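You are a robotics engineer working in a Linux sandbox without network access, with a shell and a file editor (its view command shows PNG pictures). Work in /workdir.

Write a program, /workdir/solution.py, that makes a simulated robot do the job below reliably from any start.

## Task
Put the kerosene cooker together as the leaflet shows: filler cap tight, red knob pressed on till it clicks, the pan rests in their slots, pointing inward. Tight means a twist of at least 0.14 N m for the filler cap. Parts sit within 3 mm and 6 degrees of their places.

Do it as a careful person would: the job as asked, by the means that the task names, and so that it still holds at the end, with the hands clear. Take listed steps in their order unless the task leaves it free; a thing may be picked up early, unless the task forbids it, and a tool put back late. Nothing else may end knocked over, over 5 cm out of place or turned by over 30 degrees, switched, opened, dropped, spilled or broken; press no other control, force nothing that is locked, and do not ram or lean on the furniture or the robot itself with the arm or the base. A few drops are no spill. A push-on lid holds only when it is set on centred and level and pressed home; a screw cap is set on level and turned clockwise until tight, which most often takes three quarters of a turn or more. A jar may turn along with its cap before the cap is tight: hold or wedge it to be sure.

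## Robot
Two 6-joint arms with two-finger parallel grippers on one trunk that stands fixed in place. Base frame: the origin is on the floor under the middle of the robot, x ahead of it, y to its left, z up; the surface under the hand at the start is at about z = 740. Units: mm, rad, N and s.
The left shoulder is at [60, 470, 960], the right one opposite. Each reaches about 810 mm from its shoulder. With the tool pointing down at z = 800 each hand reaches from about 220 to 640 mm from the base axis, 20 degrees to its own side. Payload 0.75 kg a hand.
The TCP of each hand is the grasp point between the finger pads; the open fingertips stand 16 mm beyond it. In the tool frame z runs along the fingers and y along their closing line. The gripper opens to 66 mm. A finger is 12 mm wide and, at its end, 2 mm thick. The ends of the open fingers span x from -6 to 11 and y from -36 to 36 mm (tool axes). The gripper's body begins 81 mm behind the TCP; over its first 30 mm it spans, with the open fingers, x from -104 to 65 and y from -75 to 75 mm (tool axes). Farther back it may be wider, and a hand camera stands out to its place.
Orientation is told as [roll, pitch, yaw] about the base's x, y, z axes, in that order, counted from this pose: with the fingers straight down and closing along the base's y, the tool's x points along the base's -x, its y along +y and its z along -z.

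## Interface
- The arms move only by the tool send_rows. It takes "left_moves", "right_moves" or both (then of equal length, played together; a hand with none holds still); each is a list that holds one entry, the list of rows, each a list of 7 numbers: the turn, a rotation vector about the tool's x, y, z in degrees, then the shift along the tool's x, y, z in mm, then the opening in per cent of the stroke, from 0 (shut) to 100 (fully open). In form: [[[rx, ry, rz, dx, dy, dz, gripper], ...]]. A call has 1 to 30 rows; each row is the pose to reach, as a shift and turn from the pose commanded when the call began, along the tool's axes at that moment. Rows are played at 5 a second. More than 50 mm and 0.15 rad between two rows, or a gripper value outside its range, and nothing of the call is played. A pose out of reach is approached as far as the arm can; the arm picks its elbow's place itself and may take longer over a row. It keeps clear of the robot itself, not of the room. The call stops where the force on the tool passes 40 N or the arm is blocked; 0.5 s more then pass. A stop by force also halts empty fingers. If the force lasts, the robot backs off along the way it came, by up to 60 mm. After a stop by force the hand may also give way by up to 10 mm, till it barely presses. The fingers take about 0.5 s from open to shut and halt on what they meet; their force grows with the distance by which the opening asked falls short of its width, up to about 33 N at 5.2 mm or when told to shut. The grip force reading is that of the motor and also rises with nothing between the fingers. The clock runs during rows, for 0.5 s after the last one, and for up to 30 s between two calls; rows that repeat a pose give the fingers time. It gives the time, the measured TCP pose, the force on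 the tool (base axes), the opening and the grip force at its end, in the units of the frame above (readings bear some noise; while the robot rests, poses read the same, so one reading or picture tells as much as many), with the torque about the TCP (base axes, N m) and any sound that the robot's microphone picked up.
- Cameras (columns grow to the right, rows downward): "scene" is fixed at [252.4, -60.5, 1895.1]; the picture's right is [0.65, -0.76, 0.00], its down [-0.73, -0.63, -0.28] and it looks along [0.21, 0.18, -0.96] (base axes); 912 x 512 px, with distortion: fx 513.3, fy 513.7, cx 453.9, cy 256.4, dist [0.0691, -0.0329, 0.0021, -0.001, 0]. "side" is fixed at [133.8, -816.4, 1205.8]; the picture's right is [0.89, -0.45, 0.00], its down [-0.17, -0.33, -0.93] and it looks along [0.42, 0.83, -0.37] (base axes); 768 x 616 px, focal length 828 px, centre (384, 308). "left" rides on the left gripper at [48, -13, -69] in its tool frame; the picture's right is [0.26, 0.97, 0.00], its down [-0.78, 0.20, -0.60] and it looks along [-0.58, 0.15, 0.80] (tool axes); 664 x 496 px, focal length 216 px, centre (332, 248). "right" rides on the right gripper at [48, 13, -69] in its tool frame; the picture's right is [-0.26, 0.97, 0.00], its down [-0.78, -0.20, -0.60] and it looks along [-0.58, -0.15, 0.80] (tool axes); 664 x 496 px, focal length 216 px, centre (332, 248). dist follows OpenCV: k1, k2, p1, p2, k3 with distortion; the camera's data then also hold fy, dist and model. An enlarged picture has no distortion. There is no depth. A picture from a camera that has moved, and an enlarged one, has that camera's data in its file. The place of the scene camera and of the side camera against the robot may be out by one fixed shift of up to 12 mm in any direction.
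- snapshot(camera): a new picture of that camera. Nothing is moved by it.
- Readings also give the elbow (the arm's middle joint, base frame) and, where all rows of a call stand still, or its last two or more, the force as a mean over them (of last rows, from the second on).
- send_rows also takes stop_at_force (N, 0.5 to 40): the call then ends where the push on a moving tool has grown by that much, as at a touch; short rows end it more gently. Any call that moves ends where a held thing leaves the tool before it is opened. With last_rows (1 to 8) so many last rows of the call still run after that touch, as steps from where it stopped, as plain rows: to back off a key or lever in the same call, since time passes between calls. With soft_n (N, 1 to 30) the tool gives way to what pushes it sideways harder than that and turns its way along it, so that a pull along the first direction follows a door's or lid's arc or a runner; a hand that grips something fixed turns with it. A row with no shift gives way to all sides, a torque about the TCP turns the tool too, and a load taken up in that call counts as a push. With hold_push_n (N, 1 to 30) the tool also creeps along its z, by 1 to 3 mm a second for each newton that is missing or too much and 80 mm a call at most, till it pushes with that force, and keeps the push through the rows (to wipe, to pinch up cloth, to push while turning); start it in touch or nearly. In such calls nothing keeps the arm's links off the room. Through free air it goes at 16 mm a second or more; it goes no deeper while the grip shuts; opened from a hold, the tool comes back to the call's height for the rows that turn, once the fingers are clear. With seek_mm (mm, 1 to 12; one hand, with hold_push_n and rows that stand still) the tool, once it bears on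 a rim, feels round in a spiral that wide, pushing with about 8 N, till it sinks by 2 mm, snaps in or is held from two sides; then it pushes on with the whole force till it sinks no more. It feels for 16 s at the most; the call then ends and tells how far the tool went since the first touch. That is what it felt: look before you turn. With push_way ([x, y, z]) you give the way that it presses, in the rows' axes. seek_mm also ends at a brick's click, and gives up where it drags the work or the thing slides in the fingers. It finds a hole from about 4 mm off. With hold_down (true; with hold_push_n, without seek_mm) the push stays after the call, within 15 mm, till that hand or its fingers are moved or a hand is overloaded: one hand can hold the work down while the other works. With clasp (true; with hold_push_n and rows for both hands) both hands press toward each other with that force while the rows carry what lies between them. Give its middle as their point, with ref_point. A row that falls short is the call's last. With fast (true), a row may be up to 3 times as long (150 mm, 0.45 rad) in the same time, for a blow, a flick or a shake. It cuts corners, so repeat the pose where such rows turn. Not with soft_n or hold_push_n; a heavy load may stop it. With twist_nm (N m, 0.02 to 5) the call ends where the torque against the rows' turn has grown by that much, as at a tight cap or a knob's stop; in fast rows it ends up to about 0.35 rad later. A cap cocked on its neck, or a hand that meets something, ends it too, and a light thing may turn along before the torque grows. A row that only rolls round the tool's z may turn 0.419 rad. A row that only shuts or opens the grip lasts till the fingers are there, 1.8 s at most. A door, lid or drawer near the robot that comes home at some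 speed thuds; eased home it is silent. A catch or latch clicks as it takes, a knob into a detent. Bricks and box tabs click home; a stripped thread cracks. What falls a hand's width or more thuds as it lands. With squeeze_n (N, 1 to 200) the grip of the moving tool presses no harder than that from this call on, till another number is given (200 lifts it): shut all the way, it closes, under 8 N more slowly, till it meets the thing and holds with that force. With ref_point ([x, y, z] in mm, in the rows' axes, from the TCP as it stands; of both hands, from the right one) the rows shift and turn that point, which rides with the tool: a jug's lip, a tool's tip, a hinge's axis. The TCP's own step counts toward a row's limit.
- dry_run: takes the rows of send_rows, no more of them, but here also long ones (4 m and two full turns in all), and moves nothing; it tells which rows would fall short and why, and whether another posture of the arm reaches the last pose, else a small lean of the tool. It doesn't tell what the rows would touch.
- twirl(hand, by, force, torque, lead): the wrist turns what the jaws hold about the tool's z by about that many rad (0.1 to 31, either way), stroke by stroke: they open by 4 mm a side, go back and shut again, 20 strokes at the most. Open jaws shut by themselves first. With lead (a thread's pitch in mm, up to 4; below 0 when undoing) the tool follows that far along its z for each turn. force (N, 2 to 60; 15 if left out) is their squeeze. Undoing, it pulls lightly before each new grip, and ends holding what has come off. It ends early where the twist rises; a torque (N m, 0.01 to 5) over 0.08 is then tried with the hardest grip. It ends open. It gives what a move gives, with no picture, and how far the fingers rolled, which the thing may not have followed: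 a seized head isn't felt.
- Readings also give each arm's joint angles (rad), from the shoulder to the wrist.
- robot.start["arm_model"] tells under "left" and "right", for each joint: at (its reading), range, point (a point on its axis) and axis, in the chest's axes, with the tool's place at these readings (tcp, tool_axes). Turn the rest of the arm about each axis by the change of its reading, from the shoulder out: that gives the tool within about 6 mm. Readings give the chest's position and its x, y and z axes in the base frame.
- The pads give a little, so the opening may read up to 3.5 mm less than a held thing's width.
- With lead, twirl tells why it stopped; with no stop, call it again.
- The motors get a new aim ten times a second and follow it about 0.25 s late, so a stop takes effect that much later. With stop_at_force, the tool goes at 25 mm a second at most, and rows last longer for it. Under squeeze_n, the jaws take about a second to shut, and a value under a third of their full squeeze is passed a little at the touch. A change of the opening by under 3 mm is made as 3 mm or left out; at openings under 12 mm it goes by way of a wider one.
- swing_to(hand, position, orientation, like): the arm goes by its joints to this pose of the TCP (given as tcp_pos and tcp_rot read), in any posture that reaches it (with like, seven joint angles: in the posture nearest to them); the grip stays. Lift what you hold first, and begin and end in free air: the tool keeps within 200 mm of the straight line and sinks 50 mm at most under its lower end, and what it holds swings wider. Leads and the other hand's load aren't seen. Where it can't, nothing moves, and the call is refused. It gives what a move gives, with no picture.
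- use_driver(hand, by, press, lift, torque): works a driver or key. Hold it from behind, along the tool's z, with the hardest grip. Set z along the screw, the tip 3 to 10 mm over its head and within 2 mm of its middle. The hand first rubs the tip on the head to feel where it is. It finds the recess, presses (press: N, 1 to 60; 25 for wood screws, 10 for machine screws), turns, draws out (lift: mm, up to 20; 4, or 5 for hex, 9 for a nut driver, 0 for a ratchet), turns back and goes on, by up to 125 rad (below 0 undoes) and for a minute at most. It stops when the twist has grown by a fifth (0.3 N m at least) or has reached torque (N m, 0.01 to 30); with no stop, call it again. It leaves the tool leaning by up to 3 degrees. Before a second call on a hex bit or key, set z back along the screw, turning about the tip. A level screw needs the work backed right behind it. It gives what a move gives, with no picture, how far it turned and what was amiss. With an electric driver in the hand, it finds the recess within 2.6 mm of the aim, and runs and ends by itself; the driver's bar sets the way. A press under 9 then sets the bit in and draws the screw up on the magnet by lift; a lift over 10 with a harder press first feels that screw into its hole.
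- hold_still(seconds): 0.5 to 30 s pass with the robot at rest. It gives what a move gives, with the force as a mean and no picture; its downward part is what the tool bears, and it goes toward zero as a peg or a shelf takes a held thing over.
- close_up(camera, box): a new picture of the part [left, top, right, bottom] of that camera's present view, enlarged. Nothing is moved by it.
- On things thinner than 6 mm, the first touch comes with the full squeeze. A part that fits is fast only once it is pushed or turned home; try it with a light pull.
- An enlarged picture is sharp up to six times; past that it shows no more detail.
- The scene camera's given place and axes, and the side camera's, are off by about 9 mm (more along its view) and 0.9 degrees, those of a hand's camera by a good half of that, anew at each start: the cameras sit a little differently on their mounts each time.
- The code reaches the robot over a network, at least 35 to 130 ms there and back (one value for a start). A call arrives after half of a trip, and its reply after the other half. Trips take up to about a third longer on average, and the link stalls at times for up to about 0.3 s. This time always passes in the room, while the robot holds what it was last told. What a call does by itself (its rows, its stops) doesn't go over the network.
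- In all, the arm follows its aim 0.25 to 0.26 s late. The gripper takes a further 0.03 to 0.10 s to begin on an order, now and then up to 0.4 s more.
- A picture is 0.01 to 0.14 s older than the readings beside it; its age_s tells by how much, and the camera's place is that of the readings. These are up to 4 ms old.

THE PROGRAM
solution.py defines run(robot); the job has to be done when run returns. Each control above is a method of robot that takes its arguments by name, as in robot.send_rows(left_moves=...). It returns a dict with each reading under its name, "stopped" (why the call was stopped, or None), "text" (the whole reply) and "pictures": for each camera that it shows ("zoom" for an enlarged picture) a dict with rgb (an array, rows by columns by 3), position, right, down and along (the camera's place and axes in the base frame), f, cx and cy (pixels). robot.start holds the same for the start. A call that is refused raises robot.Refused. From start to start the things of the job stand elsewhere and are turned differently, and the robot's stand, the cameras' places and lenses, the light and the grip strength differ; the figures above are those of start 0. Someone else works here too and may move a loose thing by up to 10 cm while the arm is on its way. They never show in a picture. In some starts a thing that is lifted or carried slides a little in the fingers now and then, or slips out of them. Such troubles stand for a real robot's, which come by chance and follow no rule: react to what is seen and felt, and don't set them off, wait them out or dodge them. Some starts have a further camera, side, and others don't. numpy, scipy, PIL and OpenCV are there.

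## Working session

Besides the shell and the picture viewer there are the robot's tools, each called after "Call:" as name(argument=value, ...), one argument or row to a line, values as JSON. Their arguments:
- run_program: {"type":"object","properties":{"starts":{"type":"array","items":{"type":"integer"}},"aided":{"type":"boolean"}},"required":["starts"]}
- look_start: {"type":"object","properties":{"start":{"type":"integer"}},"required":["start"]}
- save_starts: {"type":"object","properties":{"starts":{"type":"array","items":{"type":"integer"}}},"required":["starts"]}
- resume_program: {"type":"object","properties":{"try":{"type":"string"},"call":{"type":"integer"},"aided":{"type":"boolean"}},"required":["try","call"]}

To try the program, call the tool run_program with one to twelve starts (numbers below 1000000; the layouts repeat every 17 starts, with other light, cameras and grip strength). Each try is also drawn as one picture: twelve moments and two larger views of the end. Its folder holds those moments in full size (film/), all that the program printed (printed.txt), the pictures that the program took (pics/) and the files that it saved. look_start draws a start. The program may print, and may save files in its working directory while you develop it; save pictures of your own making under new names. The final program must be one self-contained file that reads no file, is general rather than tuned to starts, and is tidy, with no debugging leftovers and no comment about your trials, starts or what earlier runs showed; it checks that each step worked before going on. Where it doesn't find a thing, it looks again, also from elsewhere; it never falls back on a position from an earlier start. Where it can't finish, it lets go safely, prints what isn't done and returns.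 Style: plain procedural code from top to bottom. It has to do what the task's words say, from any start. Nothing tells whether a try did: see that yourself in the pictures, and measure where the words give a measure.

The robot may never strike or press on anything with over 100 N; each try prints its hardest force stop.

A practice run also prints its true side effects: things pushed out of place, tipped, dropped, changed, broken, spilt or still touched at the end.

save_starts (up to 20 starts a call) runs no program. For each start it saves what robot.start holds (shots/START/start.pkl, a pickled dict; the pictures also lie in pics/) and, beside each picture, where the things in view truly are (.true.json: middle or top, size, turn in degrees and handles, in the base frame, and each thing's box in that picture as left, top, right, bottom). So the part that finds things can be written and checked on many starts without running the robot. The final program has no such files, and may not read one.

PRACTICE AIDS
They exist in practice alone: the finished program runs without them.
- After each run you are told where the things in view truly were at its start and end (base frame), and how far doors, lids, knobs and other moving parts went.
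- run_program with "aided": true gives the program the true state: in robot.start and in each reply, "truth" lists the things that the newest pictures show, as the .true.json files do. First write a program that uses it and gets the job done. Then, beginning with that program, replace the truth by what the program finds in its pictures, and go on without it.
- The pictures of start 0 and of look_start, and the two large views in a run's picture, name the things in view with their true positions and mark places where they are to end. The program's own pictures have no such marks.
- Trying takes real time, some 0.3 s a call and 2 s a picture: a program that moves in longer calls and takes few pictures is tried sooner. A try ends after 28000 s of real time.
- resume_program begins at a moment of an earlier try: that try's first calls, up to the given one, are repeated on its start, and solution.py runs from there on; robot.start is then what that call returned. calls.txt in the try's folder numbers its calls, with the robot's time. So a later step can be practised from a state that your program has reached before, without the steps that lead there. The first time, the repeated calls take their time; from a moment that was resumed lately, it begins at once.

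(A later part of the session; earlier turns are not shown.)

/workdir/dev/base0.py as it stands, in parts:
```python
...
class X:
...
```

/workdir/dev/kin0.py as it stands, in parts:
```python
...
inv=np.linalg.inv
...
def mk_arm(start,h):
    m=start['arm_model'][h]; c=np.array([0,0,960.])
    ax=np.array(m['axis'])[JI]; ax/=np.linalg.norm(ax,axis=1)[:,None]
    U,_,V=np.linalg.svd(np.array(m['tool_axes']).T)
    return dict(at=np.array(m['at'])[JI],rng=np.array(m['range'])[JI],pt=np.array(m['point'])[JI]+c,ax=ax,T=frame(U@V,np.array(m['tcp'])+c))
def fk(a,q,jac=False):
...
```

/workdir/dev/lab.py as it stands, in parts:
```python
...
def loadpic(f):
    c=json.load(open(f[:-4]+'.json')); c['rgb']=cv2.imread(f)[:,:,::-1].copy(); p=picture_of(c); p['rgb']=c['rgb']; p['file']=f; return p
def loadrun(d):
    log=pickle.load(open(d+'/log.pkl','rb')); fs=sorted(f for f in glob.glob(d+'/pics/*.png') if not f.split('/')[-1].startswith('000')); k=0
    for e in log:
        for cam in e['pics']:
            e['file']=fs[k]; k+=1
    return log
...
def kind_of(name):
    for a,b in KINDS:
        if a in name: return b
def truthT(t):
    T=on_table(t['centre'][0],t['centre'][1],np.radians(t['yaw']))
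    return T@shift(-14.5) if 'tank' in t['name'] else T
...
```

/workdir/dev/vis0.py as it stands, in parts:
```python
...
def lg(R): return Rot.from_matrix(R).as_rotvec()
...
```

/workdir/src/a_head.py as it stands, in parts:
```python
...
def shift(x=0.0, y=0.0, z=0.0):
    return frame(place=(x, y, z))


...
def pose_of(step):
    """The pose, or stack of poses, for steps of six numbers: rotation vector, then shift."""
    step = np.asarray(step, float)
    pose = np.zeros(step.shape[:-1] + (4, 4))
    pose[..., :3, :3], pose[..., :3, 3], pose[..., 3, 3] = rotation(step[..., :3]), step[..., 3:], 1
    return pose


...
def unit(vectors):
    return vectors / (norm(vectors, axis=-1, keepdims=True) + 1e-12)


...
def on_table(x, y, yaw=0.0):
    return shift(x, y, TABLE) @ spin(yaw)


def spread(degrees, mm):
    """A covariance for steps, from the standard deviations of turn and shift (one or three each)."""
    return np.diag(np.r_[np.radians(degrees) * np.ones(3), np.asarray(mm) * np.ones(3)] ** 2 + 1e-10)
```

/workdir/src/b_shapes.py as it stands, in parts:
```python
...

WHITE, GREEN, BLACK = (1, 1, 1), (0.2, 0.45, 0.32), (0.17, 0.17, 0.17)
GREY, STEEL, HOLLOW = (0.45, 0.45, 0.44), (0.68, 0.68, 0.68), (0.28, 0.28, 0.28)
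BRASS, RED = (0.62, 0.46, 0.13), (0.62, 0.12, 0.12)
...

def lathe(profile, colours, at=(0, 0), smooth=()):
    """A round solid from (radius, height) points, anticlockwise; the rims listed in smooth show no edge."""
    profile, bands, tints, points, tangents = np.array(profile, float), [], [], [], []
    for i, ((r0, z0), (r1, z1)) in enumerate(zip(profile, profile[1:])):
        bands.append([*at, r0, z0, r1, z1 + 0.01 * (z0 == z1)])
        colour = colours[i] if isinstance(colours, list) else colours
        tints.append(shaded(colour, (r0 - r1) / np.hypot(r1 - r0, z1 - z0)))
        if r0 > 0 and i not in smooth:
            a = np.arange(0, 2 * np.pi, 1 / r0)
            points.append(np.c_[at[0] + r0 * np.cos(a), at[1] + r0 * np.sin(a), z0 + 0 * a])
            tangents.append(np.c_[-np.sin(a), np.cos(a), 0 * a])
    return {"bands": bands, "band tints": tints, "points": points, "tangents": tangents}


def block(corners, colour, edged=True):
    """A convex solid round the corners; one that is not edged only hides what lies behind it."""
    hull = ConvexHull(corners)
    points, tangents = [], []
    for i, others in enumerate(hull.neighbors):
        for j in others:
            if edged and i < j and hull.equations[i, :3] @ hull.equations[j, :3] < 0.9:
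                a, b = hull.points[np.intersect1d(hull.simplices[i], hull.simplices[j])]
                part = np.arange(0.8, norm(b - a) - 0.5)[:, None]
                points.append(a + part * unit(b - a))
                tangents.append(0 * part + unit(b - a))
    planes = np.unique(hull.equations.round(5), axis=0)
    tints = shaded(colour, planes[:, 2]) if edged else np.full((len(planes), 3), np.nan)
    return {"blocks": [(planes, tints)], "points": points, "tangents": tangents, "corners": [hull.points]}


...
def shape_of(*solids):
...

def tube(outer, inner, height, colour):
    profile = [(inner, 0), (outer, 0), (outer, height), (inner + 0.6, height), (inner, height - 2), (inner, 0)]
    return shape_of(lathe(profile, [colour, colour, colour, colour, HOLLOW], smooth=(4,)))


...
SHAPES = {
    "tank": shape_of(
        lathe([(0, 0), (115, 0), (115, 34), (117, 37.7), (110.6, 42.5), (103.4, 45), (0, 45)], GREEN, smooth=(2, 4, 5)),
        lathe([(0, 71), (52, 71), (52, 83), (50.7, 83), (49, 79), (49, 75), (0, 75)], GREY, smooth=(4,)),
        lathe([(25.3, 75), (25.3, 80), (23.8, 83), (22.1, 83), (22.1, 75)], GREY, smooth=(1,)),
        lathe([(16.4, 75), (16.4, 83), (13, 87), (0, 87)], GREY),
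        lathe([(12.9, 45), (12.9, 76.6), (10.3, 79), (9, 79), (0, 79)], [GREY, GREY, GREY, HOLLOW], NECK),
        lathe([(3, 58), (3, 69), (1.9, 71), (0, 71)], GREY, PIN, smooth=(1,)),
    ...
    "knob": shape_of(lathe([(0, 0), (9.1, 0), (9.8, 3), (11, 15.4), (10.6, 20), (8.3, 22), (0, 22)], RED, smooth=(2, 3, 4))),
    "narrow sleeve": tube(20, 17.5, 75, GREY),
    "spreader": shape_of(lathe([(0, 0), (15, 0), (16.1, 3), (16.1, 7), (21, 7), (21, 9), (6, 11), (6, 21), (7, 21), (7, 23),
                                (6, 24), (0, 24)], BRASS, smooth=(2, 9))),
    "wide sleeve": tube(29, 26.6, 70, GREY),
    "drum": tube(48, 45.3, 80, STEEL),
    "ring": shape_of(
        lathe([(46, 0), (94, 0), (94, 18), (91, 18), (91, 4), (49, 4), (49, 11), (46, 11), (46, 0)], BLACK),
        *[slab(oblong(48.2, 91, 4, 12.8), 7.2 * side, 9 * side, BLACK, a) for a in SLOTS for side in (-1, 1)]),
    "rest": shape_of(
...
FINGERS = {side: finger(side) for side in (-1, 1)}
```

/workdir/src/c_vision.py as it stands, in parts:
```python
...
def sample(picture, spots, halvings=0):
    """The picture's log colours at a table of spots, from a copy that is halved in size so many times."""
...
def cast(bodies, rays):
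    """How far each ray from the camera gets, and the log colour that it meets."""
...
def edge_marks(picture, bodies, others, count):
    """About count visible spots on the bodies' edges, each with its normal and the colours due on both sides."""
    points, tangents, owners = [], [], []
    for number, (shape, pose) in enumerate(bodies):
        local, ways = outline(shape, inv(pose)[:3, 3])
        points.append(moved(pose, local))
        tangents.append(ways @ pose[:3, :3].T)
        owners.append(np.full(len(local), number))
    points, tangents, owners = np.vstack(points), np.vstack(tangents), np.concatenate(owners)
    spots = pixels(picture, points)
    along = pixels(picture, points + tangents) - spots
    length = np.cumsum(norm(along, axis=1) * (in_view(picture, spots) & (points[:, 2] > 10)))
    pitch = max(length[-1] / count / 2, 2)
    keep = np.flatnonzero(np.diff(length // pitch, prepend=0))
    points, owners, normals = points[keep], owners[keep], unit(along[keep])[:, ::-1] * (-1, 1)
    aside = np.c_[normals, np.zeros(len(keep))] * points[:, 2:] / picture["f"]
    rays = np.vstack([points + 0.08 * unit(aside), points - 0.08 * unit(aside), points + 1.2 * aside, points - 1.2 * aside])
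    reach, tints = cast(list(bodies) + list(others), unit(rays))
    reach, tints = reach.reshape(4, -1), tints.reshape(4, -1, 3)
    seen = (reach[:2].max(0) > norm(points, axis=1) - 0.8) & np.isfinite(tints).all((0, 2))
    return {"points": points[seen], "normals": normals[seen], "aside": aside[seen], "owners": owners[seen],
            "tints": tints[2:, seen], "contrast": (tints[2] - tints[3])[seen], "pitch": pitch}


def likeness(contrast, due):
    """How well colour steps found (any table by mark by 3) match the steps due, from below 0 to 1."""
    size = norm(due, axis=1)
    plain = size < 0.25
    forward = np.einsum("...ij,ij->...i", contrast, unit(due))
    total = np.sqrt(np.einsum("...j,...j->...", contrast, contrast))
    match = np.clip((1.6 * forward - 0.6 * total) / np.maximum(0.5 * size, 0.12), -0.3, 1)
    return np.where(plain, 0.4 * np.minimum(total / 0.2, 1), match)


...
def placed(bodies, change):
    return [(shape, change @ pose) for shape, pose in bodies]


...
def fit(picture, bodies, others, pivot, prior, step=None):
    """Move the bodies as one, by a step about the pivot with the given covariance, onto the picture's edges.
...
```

View /workdir/tmp/m.png

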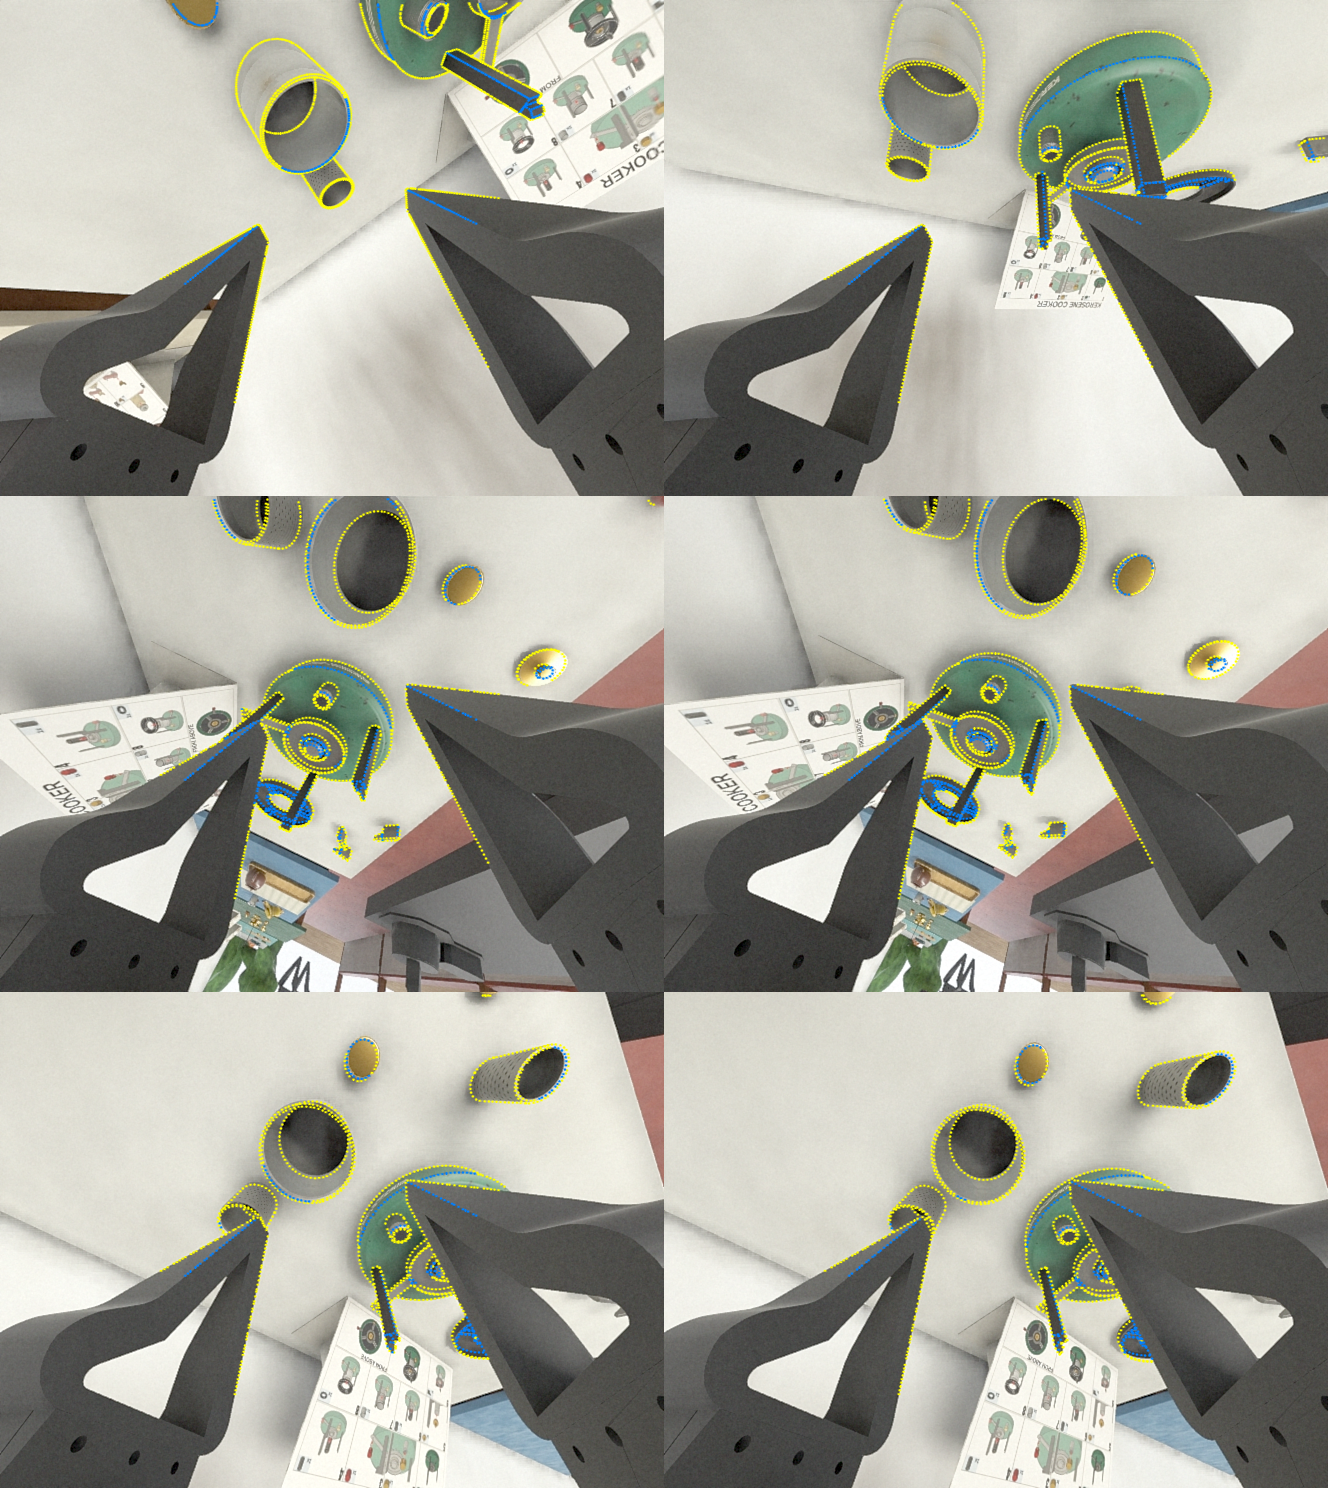

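```bash
cd /workdir; cat > tmp/a6.py <<'E'
exec(open('/workdir/dev/lab.py').read())
out,mount,world=pickle.load(open('/workdir/tmp/err.pkl','rb'))
def fing(C,w): return [(FINGERS[s],C@shift(0,s*w/2)) for s in (-1,1)]
ids={}
def tag(k,sh):
    sh=dict(sh); n=len(sh['bands']); bt=[]
    for b in sh['bands']: ids[len(ids)+10]=(k,tuple(b[2:].round())); bt.append([len(ids)+9]*3)
    sh['band tints']=np.array(bt,float); bl=[]
    for j,(pl,f) in enumerate(sh['blocks']):
        ids[len(ids)+10]=(k,'top',min(j,1)); ids[len(ids)+10]=(k,'side',min(j,1)); bl.append((pl,np.where(pl[:,2:3]>.6,len(ids)+8,len(ids)+9)*np.ones(3)))
    sh['blocks']=bl; return sh
TS={k:tag(k,s) for k,s in SHAPES.items()}; TF={s:tag('finger',FINGERS[s]) for s in FINGERS}
def stats(p,B,acc):
    H,W=p['light'].shape[:2]; uv=np.stack(np.meshgrid(np.arange(2,W,2)+.5,np.arange(2,H,2)+.5),-1)
    rays=unit(np.c_[((uv-p['centre'])/p['f']).reshape(-1,2),np.ones(uv[...,0].size)]); r,t=cast(B,rays); t=t[:,0].reshape(uv.shape[:2]); L=sample(p,uv)
    bg=L[t<5]; g=bg.sum(1); white=np.median(bg[(g>np.percentile(g,45))&(g<np.percentile(g,75))],0)
    for i in np.unique(t[t>5]):
        m=cv2.erode((t==i).astype(np.uint8),np.ones((2,2)))>0
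        if m.sum()>=2: acc.setdefault(ids[int(i)],[]).append(np.median(L[m],0)-white)
def show(acc):
    for k in sorted(acc,key=str):
        a=np.array(acc[k])
        if len(a)>3: print(k[0],np.array(k[1]),k[2:],len(a),np.exp(np.median(a,0))*1.1-.1,'g10-90',np.exp(np.percentile(a[:,1],[10,90]))*1.1-.1)
acc={}
for o in out:
    if o['tag'][0]=='big':
        C=mount[o['h']]; stats(loadpic(o['file']),[(TS[k],C@inv(o['T'])@T) for k,T in world]+[(TF[s],C@shift(0,33*s)) for s in TF],acc)
show(acc); print('SCENE'); acc={}
for d in sorted(glob.glob('/workdir/runs/005_*')):
    log=loadrun(d); truth=json.load(open(glob.glob('/workdir/shots/'+d.split('start')[-1]+'/pics/*scene.true.json')[0]))
    truth=truth if isinstance(truth,list) else truth['things']
    W=[(kind_of(t['name']),truthT(t)) for t in truth if kind_of(t['name']) and 'leaflet' not in t['name'] and abs(t['centre'][1])<600]
    for e in log:
        if e['name']=='close_up' and e['args']['camera']=='scene':
            p=loadpic(e['file']); C=inv(p['pose']); B=[(SHAPES[k],C@T) for k,T in W]
            f=fit(p,B,[],C@on_table(500,0),spread(.5,12))
            if f['score']>.4: stats(p,[(TS[k],f['change']@C@T) for k,T in W],acc)
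show(acc)
E
python3 tmp/a6.py
```

```text
cap [16. 18.  0. 18.] () 19 [0.62 0.48 0.21] g10-90 [0.42 0.67]
cap [17.  0. 17. 16.] () 15 [0.58 0.46 0.23] g10-90 [0.42 0.53]
drum [45. 78. 45.  0.] () 28 [0.4  0.41 0.41] g10-90 [0.35 0.53]
drum [48.  0. 48. 80.] () 27 [0.7  0.7  0.68] g10-90 [0.64 0.81]
drum [48. 80. 46. 80.] () 11 [0.56 0.55 0.57] g10-90 [0.23 0.73]
finger side (0,) 88 [0.22 0.22 0.23] g10-90 [0.18 0.26]
finger side (1,) 88 [0.2  0.2  0.21] g10-90 [0.17 0.23]
knob [10.  3. 11. 15.] () 8 [0.45 0.22 0.21] g10-90 [0.19 0.28]
narrow sleeve [18. 73. 18.  0.] () 19 [0.2  0.19 0.2 ] g10-90 [0.14 0.31]
narrow sleeve [20.  0. 20. 75.] () 20 [0.48 0.48 0.46] g10-90 [0.43 0.64]
narrow sleeve [20. 75. 18. 75.] () 4 [0.52 0.51 0.51] g10-90 [0.49 0.84]
rest side (0,) 28 [0.44 0.43 0.41] g10-90 [0.37 0.51]
rest side (1,) 20 [0.47 0.46 0.44] g10-90 [0.38 0.53]
rest top (0,) 25 [0.58 0.55 0.54] g10-90 [0.45 0.78]
rest top (1,) 19 [0.56 0.54 0.53] g10-90 [0.44 0.69]
ring side (0,) 14 [0.14 0.13 0.13] g10-90 [0.1  0.24]
ring side (1,) 37 [0.17 0.16 0.17] g10-90 [0.09 0.27]
ring [46. 11. 46.  0.] () 26 [0.21 0.2  0.21] g10-90 [0.17 0.24]
ring [49. 11. 46. 11.] () 11 [0.29 0.29 0.29] g10-90 [0.28 0.32]
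ring [49.  4. 49. 11.] () 9 [0.17 0.18 0.17] g10-90 [0.09 0.44]
ring [91. 18. 91.  4.] () 30 [0.11 0.11 0.11] g10-90 [0.09 0.15]
ring [91.  4. 49.  4.] () 31 [0.23 0.22 0.23] g10-90 [0.21 0.25]
ring [94.  0. 94. 18.] () 25 [0.26 0.26 0.26] g10-90 [0.22 0.4 ]
ring [94. 18. 91. 18.] () 15 [0.29 0.28 0.28] g10-90 [0.26 0.32]
spreader [21.  9.  6. 11.] () 15 [0.69 0.59 0.33] g10-90 [0.41 0.95]
spreader [ 6. 11.  6. 21.] () 5 [0.41 0.31 0.1 ] g10-90 [0.25 0.34]
spreader [ 6. 24.  0. 24.] () 9 [0.58 0.44 0.19] g10-90 [0.35 1.33]
tank side (1,) 151 [0.19 0.19 0.18] g10-90 [0.15 0.27]
tank top (0,) 33 [0.48 0.47 0.46] g10-90 [0.43 0.56]
tank top (1,) 38 [0.15 0.15 0.14] g10-90 [0.11 0.24]
tank [103.  45.   0.  45.] () 40 [0.26 0.45 0.36] g10-90 [0.39 0.51]
tank [111.  42. 103.  45.] () 40 [0.33 0.55 0.46] g10-90 [0.47 0.62]
tank [115.   0. 115.  34.] () 33 [0.34 0.49 0.41] g10-90 [0.41 0.59]
tank [117.  38. 111.  42.] () 40 [0.34 0.56 0.46] g10-90 [0.46 0.66]
tank [13. 45. 13. 77.] () 29 [0.27 0.31 0.28] g10-90 [0.24 0.36]
tank [13. 77. 10. 79.] () 15 [0.55 0.54 0.55] g10-90 [0.44 0.64]
tank [13. 87.  0. 87.] () 28 [0.49 0.48 0.48] g10-90 [0.43 0.54]
tank [16. 75. 16. 83.] () 18 [0.14 0.14 0.14] g10-90 [0.12 0.27]
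tank [16. 83. 13. 87.] () 28 [0.52 0.51 0.52] g10-90 [0.43 0.73]
tank [22. 83. 22. 75.] () 19 [0.3  0.27 0.23] g10-90 [0.15 0.38]
tank [24. 83. 22. 83.] () 5 [0.59 0.55 0.5 ] g10-90 [0.4 0.6]
tank [25. 75. 25. 80.] () 13 [0.3  0.29 0.27] g10-90 [0.27 0.38]
tank [25. 80. 24. 83.] () 16 [0.42 0.4  0.36] g10-90 [0.31 0.52]
tank [ 3. 58.  3. 69.] () 6 [0.36 0.35 0.34] g10-90 [0.28 0.44]
tank [49. 75.  0. 75.] () 37 [0.39 0.38 0.38] g10-90 [0.34 0.44]
tank [49. 79. 49. 75.] () 10 [0.28 0.27 0.28] g10-90 [0.21 0.39]
tank [51. 83. 49. 79.] () 21 [0.34 0.36 0.34] g10-90 [0.27 0.69]
tank [52. 71. 52. 83.] () 36 [0.27 0.32 0.29] g10-90 [0.25 0.4 ]
tank [52. 83. 51. 83.] () 4 [0.43 0.43 0.43] g10-90 [0.4  0.47]
tank [ 9. 79.  0. 79.] () 29 [0.18 0.19 0.2 ] g10-90 [0.17 0.21]
wide sleeve [27. 68. 27.  0.] () 25 [0.28 0.28 0.29] g10-90 [0.24 0.4 ]
wide sleeve [29.  0. 29. 70.] () 25 [0.41 0.41 0.4 ] g10-90 [0.39 0.44]
SCENE
cap [16. 18.  0. 18.] () 4 [0.64 0.49 0.23] g10-90 [0.4  0.55]
cap [17.  0. 17. 16.] () 4 [0.71 0.58 0.35] g10-90 [0.45 0.59]
cap [17. 16. 16. 18.] () 4 [0.7  0.56 0.27] g10-90 [0.5 0.6]
drum [45. 78. 45.  0.] () 7 [0.42 0.44 0.45] g10-90 [0.28 0.53]
drum [46. 80. 45. 78.] () 5 [0.52 0.52 0.53] g10-90 [0.39 0.81]
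drum [48.  0. 48. 80.] () 8 [0.79 0.79 0.78] g10-90 [0.76 0.84]
drum [48. 80. 46. 80.] () 8 [0.55 0.55 0.56] g10-90 [0.53 0.78]
knob [10.  3. 11. 15.] () 8 [0.73 0.4  0.4 ] g10-90 [0.33 0.58]
knob [11. 15. 11. 20.] () 9 [0.78 0.34 0.32] g10-90 [0.28 0.43]
knob [11. 20.  8. 22.] () 10 [0.83 0.29 0.27] g10-90 [0.25 0.3 ]
knob [ 8. 22.  0. 22.] () 9 [0.84 0.28 0.26] g10-90 [0.25 0.29]
rest side (0,) 22 [0.6  0.6  0.59] g10-90 [0.43 0.65]
rest side (1,) 19 [0.6  0.59 0.58] g10-90 [0.45 0.86]
rest top (0,) 22 [0.49 0.48 0.47] g10-90 [0.45 0.5 ]
rest top (1,) 24 [0.49 0.48 0.47] g10-90 [0.45 0.53]
ring side (0,) 4 [0.17 0.16 0.17] g10-90 [0.15 0.21]
ring side (1,) 35 [0.15 0.15 0.15] g10-90 [0.08 0.25]
ring top (0,) 6 [0.29 0.28 0.29] g10-90 [0.27 0.3 ]
ring top (1,) 43 [0.28 0.28 0.28] g10-90 [0.19 0.3 ]
ring [46. 11. 46.  0.] () 7 [0.29 0.29 0.3 ] g10-90 [0.28 0.37]
ring [49. 11. 46. 11.] () 10 [0.28 0.27 0.28] g10-90 [0.26 0.3 ]
ring [49.  4. 49. 11.] () 10 [0.14 0.13 0.14] g10-90 [0.1  0.16]
ring [91. 18. 91.  4.] () 10 [0.13 0.13 0.13] g10-90 [0.08 0.16]
ring [91.  4. 49.  4.] () 18 [0.24 0.23 0.24] g10-90 [0.15 0.25]
ring [94.  0. 94. 18.] () 20 [0.45 0.45 0.45] g10-90 [0.36 0.56]
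ring [94. 18. 91. 18.] () 19 [0.3  0.29 0.3 ] g10-90 [0.23 0.31]
spreader [21.  9.  6. 11.] () 10 [0.69 0.54 0.25] g10-90 [0.38 0.66]
spreader [ 6. 11.  6. 21.] () 7 [0.67 0.45 0.13] g10-90 [0.25 0.54]
spreader [ 6. 24.  0. 24.] () 6 [0.71 0.55 0.26] g10-90 [0.53 0.67]
spreader [ 7. 23.  6. 24.] () 5 [0.7  0.53 0.25] g10-90 [0.53 0.56]
tank side (0,) 18 [0.29 0.37 0.33] g10-90 [0.26 0.41]
tank side (1,) 151 [0.23 0.24 0.23] g10-90 [0.19 0.34]
tank top (0,) 34 [0.5  0.48 0.49] g10-90 [0.42 0.57]
tank top (1,) 132 [0.21 0.2  0.2 ] g10-90 [0.15 0.27]
tank [10. 79.  9. 79.] () 17 [0.3  0.3  0.31] g10-90 [0.25 0.41]
tank [103.  45.   0.  45.] () 44 [0.29 0.46 0.38] g10-90 [0.43 0.52]
tank [111.  42. 103.  45.] () 47 [0.34 0.54 0.45] g10-90 [0.46 0.62]
tank [115.   0. 115.  34.] () 28 [0.58 0.69 0.64] g10-90 [0.6  0.81]
tank [117.  38. 111.  42.] () 47 [0.35 0.55 0.46] g10-90 [0.46 0.62]
tank [13. 45. 13. 77.] () 23 [0.29 0.36 0.32] g10-90 [0.22 0.47]
tank [13. 77. 10. 79.] () 24 [0.47 0.47 0.48] g10-90 [0.42 0.54]
tank [13. 87.  0. 87.] () 31 [0.53 0.52 0.52] g10-90 [0.42 0.62]
tank [16. 75. 16. 83.] () 29 [0.2  0.19 0.19] g10-90 [0.17 0.22]
tank [16. 83. 13. 87.] () 31 [0.45 0.45 0.46] g10-90 [0.38 0.57]
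tank [ 2. 71.  0. 71.] () 27 [0.52 0.51 0.51] g10-90 [0.45 0.63]
tank [22. 83. 22. 75.] () 32 [0.37 0.36 0.33] g10-90 [0.18 0.39]
tank [24. 83. 22. 83.] () 33 [0.62 0.59 0.53] g10-90 [0.56 0.63]
tank [25. 75. 25. 80.] () 25 [0.39 0.37 0.35] g10-90 [0.21 0.43]
tank [25. 80. 24. 83.] () 32 [0.5  0.48 0.43] g10-90 [0.28 0.53]
tank [ 3. 58.  3. 69.] () 27 [0.38 0.37 0.36] g10-90 [0.27 0.41]
tank [ 3. 69.  2. 71.] () 23 [0.47 0.47 0.46] g10-90 [0.38 0.51]
tank [49. 75.  0. 75.] () 37 [0.46 0.44 0.44] g10-90 [0.38 0.58]
tank [49. 79. 49. 75.] () 31 [0.3  0.29 0.29] g10-90 [0.24 0.4 ]
tank [51. 83. 49. 79.] () 37 [0.33 0.33 0.33] g10-90 [0.26 0.43]
tank [52. 71. 52. 83.] () 32 [0.26 0.34 0.31] g10-90 [0.31 0.39]
tank [52. 83. 51. 83.] () 38 [0.49 0.49 0.48] g10-90 [0.42 0.63]
tank [ 9. 79.  0. 79.] () 22 [0.23 0.23 0.24] g10-90 [0.2  0.29]
wide sleeve [27. 68. 27.  0.] () 7 [0.33 0.33 0.34] g10-90 [0.27 0.38]
wide sleeve [27. 70. 27. 68.] () 6 [0.34 0.34 0.35] g10-90 [0.23 0.44]
wide sleeve [29.  0. 29. 70.] () 10 [0.56 0.55 0.54] g10-90 [0.47 0.67]
wide sleeve [29. 70. 27. 70.] () 8 [0.53 0.52 0.51] g10-90 [0.46 0.55]
```

```bash
cd /workdir; python3 - <<'E'
s=open('src/b_shapes.py').read()
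i=s.index('WHITE, GREEN'); j=s.index('def lathe')
s=s[:i]+'''WHITE, GREEN, BRASS, RED = (1, 1, 1), (0.32, 0.53, 0.43), (0.68, 0.52, 0.24), (0.75, 0.25, 0.24)
GREY, DULL, BLACK, SHADOW = (0.52, 0.51, 0.5), (0.35, 0.35, 0.35), (0.25, 0.25, 0.25), (0.15, 0.15, 0.15)
UNKNOWN = (np.nan, np.nan, np.nan)


def shaded(colour, facing_up):
    return np.log(np.multiply.outer(0.82 + 0.18 * np.asarray(facing_up), colour) + 0.1)


'''+s[j:]
s=s.replace('''def tube(outer, inner, height, colour):
    profile = [(inner, 0), (outer, 0), (outer, height), (inner + 0.6, height), (inner, height - 2), (inner, 0)]
    return shape_of(lathe(profile, [colour, colour, colour, colour, HOLLOW], smooth=(4,)))''','''def tube(outer, inner, height, outside, inside):
    """An open tube; what shows through it lies in its shadow."""
    profile = [(inner, 0), (outer, 0), (outer, height), (inner + 0.6, height), (inner, height - 2), (inner, 0.5), (0, 0.5)]
    return shape_of(lathe(profile, [inside, outside, GREY, inside, inside, SHADOW], smooth=(0, 4)))''')
s=s.replace("(49, 75), (0, 75)], GREY, smooth","(49, 75), (0, 75)], [DULL, DULL, GREY, DULL, DULL, (0.42, 0.41, 0.41)],\n              smooth")
s=s.replace("(22.1, 75)], GREY,","(22.1, 75)], [DULL, GREY, GREY, DULL],").replace("(0, 87)], GREY)","(0, 87)], [SHADOW, GREY, GREY])").replace("[GREY, GREY, GREY, HOLLOW]","[DULL, GREY, DULL, BLACK]")
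s=s.replace("tube(20, 17.5, 75, GREY)","tube(20, 17.5, 75, GREY, BLACK)").replace("tube(29, 26.6, 70, GREY)","tube(29, 26.6, 70, GREY, DULL)").replace("tube(48, 45.3, 80, STEEL)","tube(48, 45.3, 80, UNKNOWN, GREY)")
s=s.replace("(46, 11), (46, 0)], BLACK),","(46, 11), (46, 0)],\n              [BLACK, BLACK, BLACK, SHADOW, BLACK, SHADOW, BLACK, BLACK]),")
s=s.replace("tints = shaded(colour, planes[:, 2]) if edged else np.full((len(planes), 3), np.nan)\n    return {\"blocks\": [(planes, tints)],","return {\"blocks\": [(planes, shaded(colour, planes[:, 2]))],")
open('src/b_shapes.py','w').write(s)
s=open('src/c_vision.py').read()
s=s.replace(" & np.isfinite(tints).all((0, 2))","").replace("seen = (reach[:2].max(0) > norm(points, axis=1) - 0.8)","seen = reach[:2].max(0) > norm(points, axis=1) - 0.8").replace('"contrast": (tints[2] - tints[3])[seen]','"contrast": np.nan_to_num(tints[2] - tints[3])[seen]').replace("size < 0.25","size < 0.3")
open('src/c_vision.py','w').write(s)
E
cat > tmp/a7.py <<'E'
exec(open('/workdir/dev/lab.py').read())
out,mount,world=pickle.load(open('/workdir/tmp/err.pkl','rb'))
def fing(C,w): return [(FINGERS[s],C@shift(0,s*w/2)) for s in (-1,1)]
for o in out: o['p']=None
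for it in range(3):
    H=[np.zeros((6,6)) for _ in world]; G=[np.zeros(6) for _ in world]
    for o in out:
        if it<2 and o['tag'][0]=='small': continue
        p=loadpic(o['file']); C=mount[o['h']]; B=[(SHAPES[k],C@inv(o['T'])@T) for k,T in world]; F=fing(C,66)
        f=fit(p,B,F,C,spread(1,3)); o['T']=o['T']@inv(pose_of(f['step'])); o['gained']=f['gained']; o['score']=f['score']; B=placed(B,f['change'])
        if it<2:
            for i in range(len(B)):
                if f['length'][i]>60 and f['share'][i]>.3:
                    g=fit(p,[B[i]],B[:i]+B[i+1:]+F,B[i][1],spread([0,0,3],[3,3,0]),np.zeros(6)); H[i]+=g['gained']; G[i]+=g['gained']@g['step']
    if it<2:
        st=[np.linalg.solve(h+inv(spread([0,0,3],[3,3,0])),g) for h,g in zip(H,G)]; world=[(k,T@pose_of(s)) for (k,T),s in zip(world,st)]; print([s[[2,3,4]].round(2) for s in st])
print(np.array([o['score'] for o in out]))
pickle.dump((out,mount,world),open('/workdir/tmp/err2.pkl','wb'))
E
python3 tmp/a7.py
cat > tmp/a8.py <<'E'
exec(open('/workdir/dev/lab.py').read())
Rot=Rotation; rv=rotation; lg=lambda R:Rot.from_matrix(R).as_rotvec()
exec(open('/workdir/dev/kin0.py').read().split('inv=np.linalg.inv')[1].split('def rows_for')[0])
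out,mount,world=pickle.load(open('/workdir/tmp/err2.pkl','rb')); st=pickle.load(open('/workdir/shots/10/start.pkl','rb'))
for h in HANDS:
    a=mk_arm(st,h); O=[o for o in out if o['h']==h]; Y=[];Fs=[]
    print(h,a['pt'],a['ax'])
    for o in O:
        T,J=fk(a,o['q'],True); R=o['R']; y=np.r_[lg(o['T'][:3,:3]@R[:3,:3].T),o['T'][:3,3]-R[:3,3]]; o['y']=y; o['J']=J
        o['m']=np.r_[lg(T[:3,:3]@R[:3,:3].T),T[:3,3]-R[:3,3]]
    print('model vs read',np.abs([np.r_[np.degrees(o['m'][:3]),o['m'][3:]] for o in O]).max(0))
    W=np.r_[[1/.002]*3,[1/.6]*3]
    def feats(o,use):
        J=o['J']; R=o['R']; F=[]
        if 'q' in use: F.append(J*.03)
        if 'tool' in use: F.append(np.kron(np.eye(2),R[:3,:3])*np.r_[[.03]*3,[5]*3])
        if 'base' in use:
            p=R[:3,3]-[450,0,740]; X=np.eye(6); X[3:,:3]=-np.cross(np.eye(3),p).T*-1; F.append(X*np.r_[[.01]*3,[5]*3])
        if 'flex' in use:
            wr=J[3:]+np.cross(J[:3].T,-R[:3,2]*130).T; F.append(J*wr[2]/400*.03)
        if 'gain' in use: F.append(J*(o['q']-np.mean([x['q'] for x in O],0))*.02)
        if 'sin' in use: F+= [J*np.sin(o['q'])*.02,J*np.cos(o['q'])*.02]
        return np.hstack(F)
    for use in (['q'],['tool'],['base'],['q','tool'],['q','base'],['q','tool','base'],['q','flex'],['q','tool','flex'],['q','tool','base','flex'],['q','tool','base','flex','gain'],['q','tool','base','flex','sin']):
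        A=np.vstack([feats(o,use)*W[:,None] for o in O]); y=np.concatenate([o['y']*W for o in O]); x=np.linalg.solve(A.T@A+np.eye(A.shape[1]),A.T@y); r=((y-A@x).reshape(-1,6)/W)
        print(use,np.degrees(r[:,:3]).std(0),r[:,3:].std(0),x if len(use)<5 and 'flex' in use else '')
E
python3 tmp/a8.py
```

```text
[array([ 0.  ,  0.03, -0.02]), array([ 0.  ,  0.08, -0.14]), array([-0.  , -1.43,  0.3 ]), array([-0.  , -0.48, -0.13]), array([-0.  , -0.12,  0.13]), array([-0.01,  0.  ,  0.11]), array([-0.  , -0.41, -0.09]), array([ 0.01, -0.09,  0.02]), array([-0.  ,  0.82,  0.04]), array([-0.  , -0.45,  0.29]), array([-0.  , -1.41,  0.03])]
[array([ 0.  ,  0.04, -0.01]), array([ 0.  , -0.09, -0.15]), array([ 0.  , -0.43, -0.13]), array([-0.  , -0.47,  0.03]), array([-0.  , -0.11, -0.1 ]), array([-0.  , -0.04,  0.05]), array([ 0.  , -0.15, -0.06]), array([0.  , 0.17, 0.02]), array([0.  , 0.28, 0.01]), array([-0.  , -0.16,  0.19]), array([-0.  , -0.07, -0.38])]
[0.62 0.62 0.67 0.63 0.68 0.61 0.61 0.6  0.62 0.62 0.61 0.61 0.62 0.62 0.62 0.62 0.62 0.71 0.66 0.65 0.8  0.72 0.63 0.64 0.64 0.63 0.63 0.64 0.63 0.63 0.62 0.63 0.62 0.63 0.68 0.77 0.61 0.72 0.69
 0.8  0.81 0.79 0.78 0.79 0.79 0.81 0.79 0.8  0.81 0.8  0.79 0.68 0.62 0.68 0.71 0.82 0.67 0.72 0.67 0.71 0.86 0.86 0.87 0.87 0.86 0.87 0.87 0.84 0.85 0.86 0.88 0.87 0.8  0.81 0.76 0.84 0.77 0.75
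 0.76 0.76 0.76 0.75 0.77 0.79 0.77 0.73 0.79 0.77 0.77 0.82 0.72 0.8  0.76 0.65 0.74 0.75 0.75 0.75 0.74 0.75 0.75 0.72 0.73 0.74 0.75 0.75 0.68 0.73 0.75 0.74]
left [[  60.   470.   911.9]
 [  60.   470.   960. ]
 [ 182.5  349.7 1213.1]
 [ 323.9  210.8 1186.7]
 [ 394.6  141.3 1173.5]
 [ 392.9  142.9 1068.8]] [[ 0.    0.   -1.  ]
 [ 0.7   0.71  0.  ]
 [ 0.7   0.71  0.  ]
 [-0.71  0.69  0.13]
 [ 0.7   0.71 -0.  ]
 [ 0.02 -0.02  1.  ]]
model vs read [0.12 0.16 0.15 0.63 0.52 0.87]
['q'] [0.66 0.44 0.1 ] [1.04 1.95 2.03] 
['tool'] [0.25 0.3  0.17] [1.27 2.01 2.63] 
['base'] [0.82 0.5  0.14] [3.02 3.72 3.41] 
['q', 'tool'] [0.37 0.23 0.09] [1.1  1.4  1.66] 
['q', 'base'] [0.67 0.48 0.11] [1.02 1.13 1.64] 
['q', 'tool', 'base'] [0.29 0.27 0.11] [0.89 0.93 1.26] 
['q', 'flex'] [0.49 0.43 0.1 ] [1.01 2.14 1.55] [-0.28  0.51 -4.11  0.37  0.56  1.03  0.    0.29 -5.44  1.53  7.72 -0.02]
['q', 'tool', 'flex'] [0.31 0.26 0.08] [1.03 1.41 1.34] [-0.33  0.21 -2.15  0.48  0.3   0.31 -0.37  0.07 -0.64  0.13 -0.18 -0.43  0.   -0.06 -2.95 -0.17  3.94 -0.01]
['q', 'tool', 'base', 'flex'] [0.26 0.27 0.09] [0.85 0.93 1.  ] [-0.24 -0.63 -1.28  0.68  0.15  0.49 -0.42  0.15 -0.75  0.07 -0.11  0.    1.08  0.14 -0.74  0.57  0.38 -0.88  0.   -0.16 -2.53  0.19  3.35  0.01]
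['q', 'tool', 'base', 'flex', 'gain'] [0.25 0.26 0.09] [0.83 0.97 0.93] 
['q', 'tool', 'base', 'flex', 'sin'] [0.24 0.23 0.09] [0.8  0.92 0.98] 
right [[  60.  -470.   912. ]
 [  60.  -470.   960. ]
 [ 131.3 -382.6 1244.3]
 [ 257.6 -228.1 1257.4]
 [ 320.7 -150.8 1264. ]
 [ 319.2 -152.5 1159.2]] [[ 0.    0.    1.  ]
 [-0.77  0.63  0.  ]
 [-0.77  0.63  0.  ]
 [ 0.63  0.77  0.07]
 [-0.77  0.63  0.  ]
 [-0.01 -0.02 -1.  ]]
model vs read [0.15 0.17 0.17 0.58 0.74 0.99]
['q'] [0.46 0.31 0.14] [0.76 1.61 1.89] 
['tool'] [0.48 0.87 0.56] [2.15 1.61 2.56] 
['base'] [0.63 0.53 0.28] [4.01 2.03 4.02] 
['q', 'tool'] [0.26 0.16 0.16] [0.79 1.27 1.92] 
['q', 'base'] [0.46 0.28 0.15] [0.76 1.21 1.02] 
['q', 'tool', 'base'] [0.19 0.2  0.13] [0.63 0.56 0.81] 
['q', 'flex'] [0.47 0.31 0.14] [0.88 1.69 1.13] [ 0.16  0.87 -2.35 -1.1   0.87 -1.2   0.    0.28 -2.37 -0.04  0.93 -0.  ]
['q', 'tool', 'flex'] [0.23 0.17 0.18] [0.95 1.36 0.86] [ 0.07  1.66 -2.81 -0.88  0.92 -0.73  0.37  0.   -0.63  0.17  0.23 -0.67  0.    0.66 -2.76 -0.15  3.79  0.01]
['q', 'tool', 'base', 'flex'] [0.17 0.16 0.14] [0.62 0.56 0.56] [ 0.14 -0.59 -0.68 -1.02  0.88 -0.65  0.35 -0.08 -0.49  0.28  0.17 -0.44 -0.52  1.12  0.42  0.73  0.48 -2.1   0.   -0.01 -1.41 -0.26  2.8   0.01]
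['q', 'tool', 'base', 'flex', 'gain'] [0.16 0.16 0.13] [0.55 0.59 0.55] 
['q', 'tool', 'base', 'flex', 'sin'] [0.16 0.15 0.11] [0.56 0.57 0.54] 
```

```bash
cd /workdir; wc runs/006_start2/printed.txt runs/007_start2/printed.txt; head -c 5000 runs/006_start2/printed.txt; echo; echo ......; head -c 5000 runs/007_start2/printed.txt
```

```text
  25  219 1550 runs/006_start2/printed.txt
   0    0    0 runs/007_start2/printed.txt
  25  219 1550 total
1 left t 4.4 at [ 248.1  596.6 1042.6] err [-1.9 -3.4 -7.4] [-1.72  0.11  0.  ] F [-4.8, -2.9, -4.1] [0.02, 0.0, 0.12] w 66.1 0.0 None
2 right t 6.4 at [ 401.4 -296.9  905.4] err [1.4 3.1 5.4] [ 0.23 -0.23  0.23] F [-0.1, 0.9, 3.4] [-0.05, 0.03, -0.05] w 66.1 0.1 None
q0 [0.46 0.2  1.87 0.   1.07 0.46]
8 1 0.03 [-0.69 10.8  -1.14  3.01  2.42 -4.15] [-0.8 -0.1 -3.8] [2.8, 1.4, -3.5]
8 1 -0.03 [-1.29 -0.04 -2.23  3.04 -3.56  1.25] [1.3 0.7 0.6] [2.6, 2.0, 1.4]
8 2 0.03 [-1.3   3.07  2.4   5.6  -0.11 -0.96] [-1.1  0.  -1.8] [0.5, 0.4, -2.2]
8 2 -0.03 [1.53 8.32 0.54 1.54 0.53 0.77] [-1.1  0.4 -3.3] [-2.4, -0.7, -2.6]
5 1 0.03 [ 0.12 14.95  0.87  4.07  0.28 -1.88] [-1.5  0.1 -5.9] [-1.4, -0.2, -4.1]
Traceback (most recent call last):
  File "solution.py", line 110, in run
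    r=play(x,h,Ts+[fk(a,q0)]); qm=ik(a,readT(r,h),q0); print(len(amps),rep,s0,(qm-q0)*1000,readT(r,h)[:3,3]-P,r[h+'_wrist_force'])
  File "solution.py", line 84, in play
    r=x.call('send_rows',**{h+'_moves':[rows]},**k)
  File "solution.py", line 17, in call
    r=getattr(s.robot,name)(**k); s.n+=1
Refused: row 1 steps farther than a row can; nothing moved

......
```

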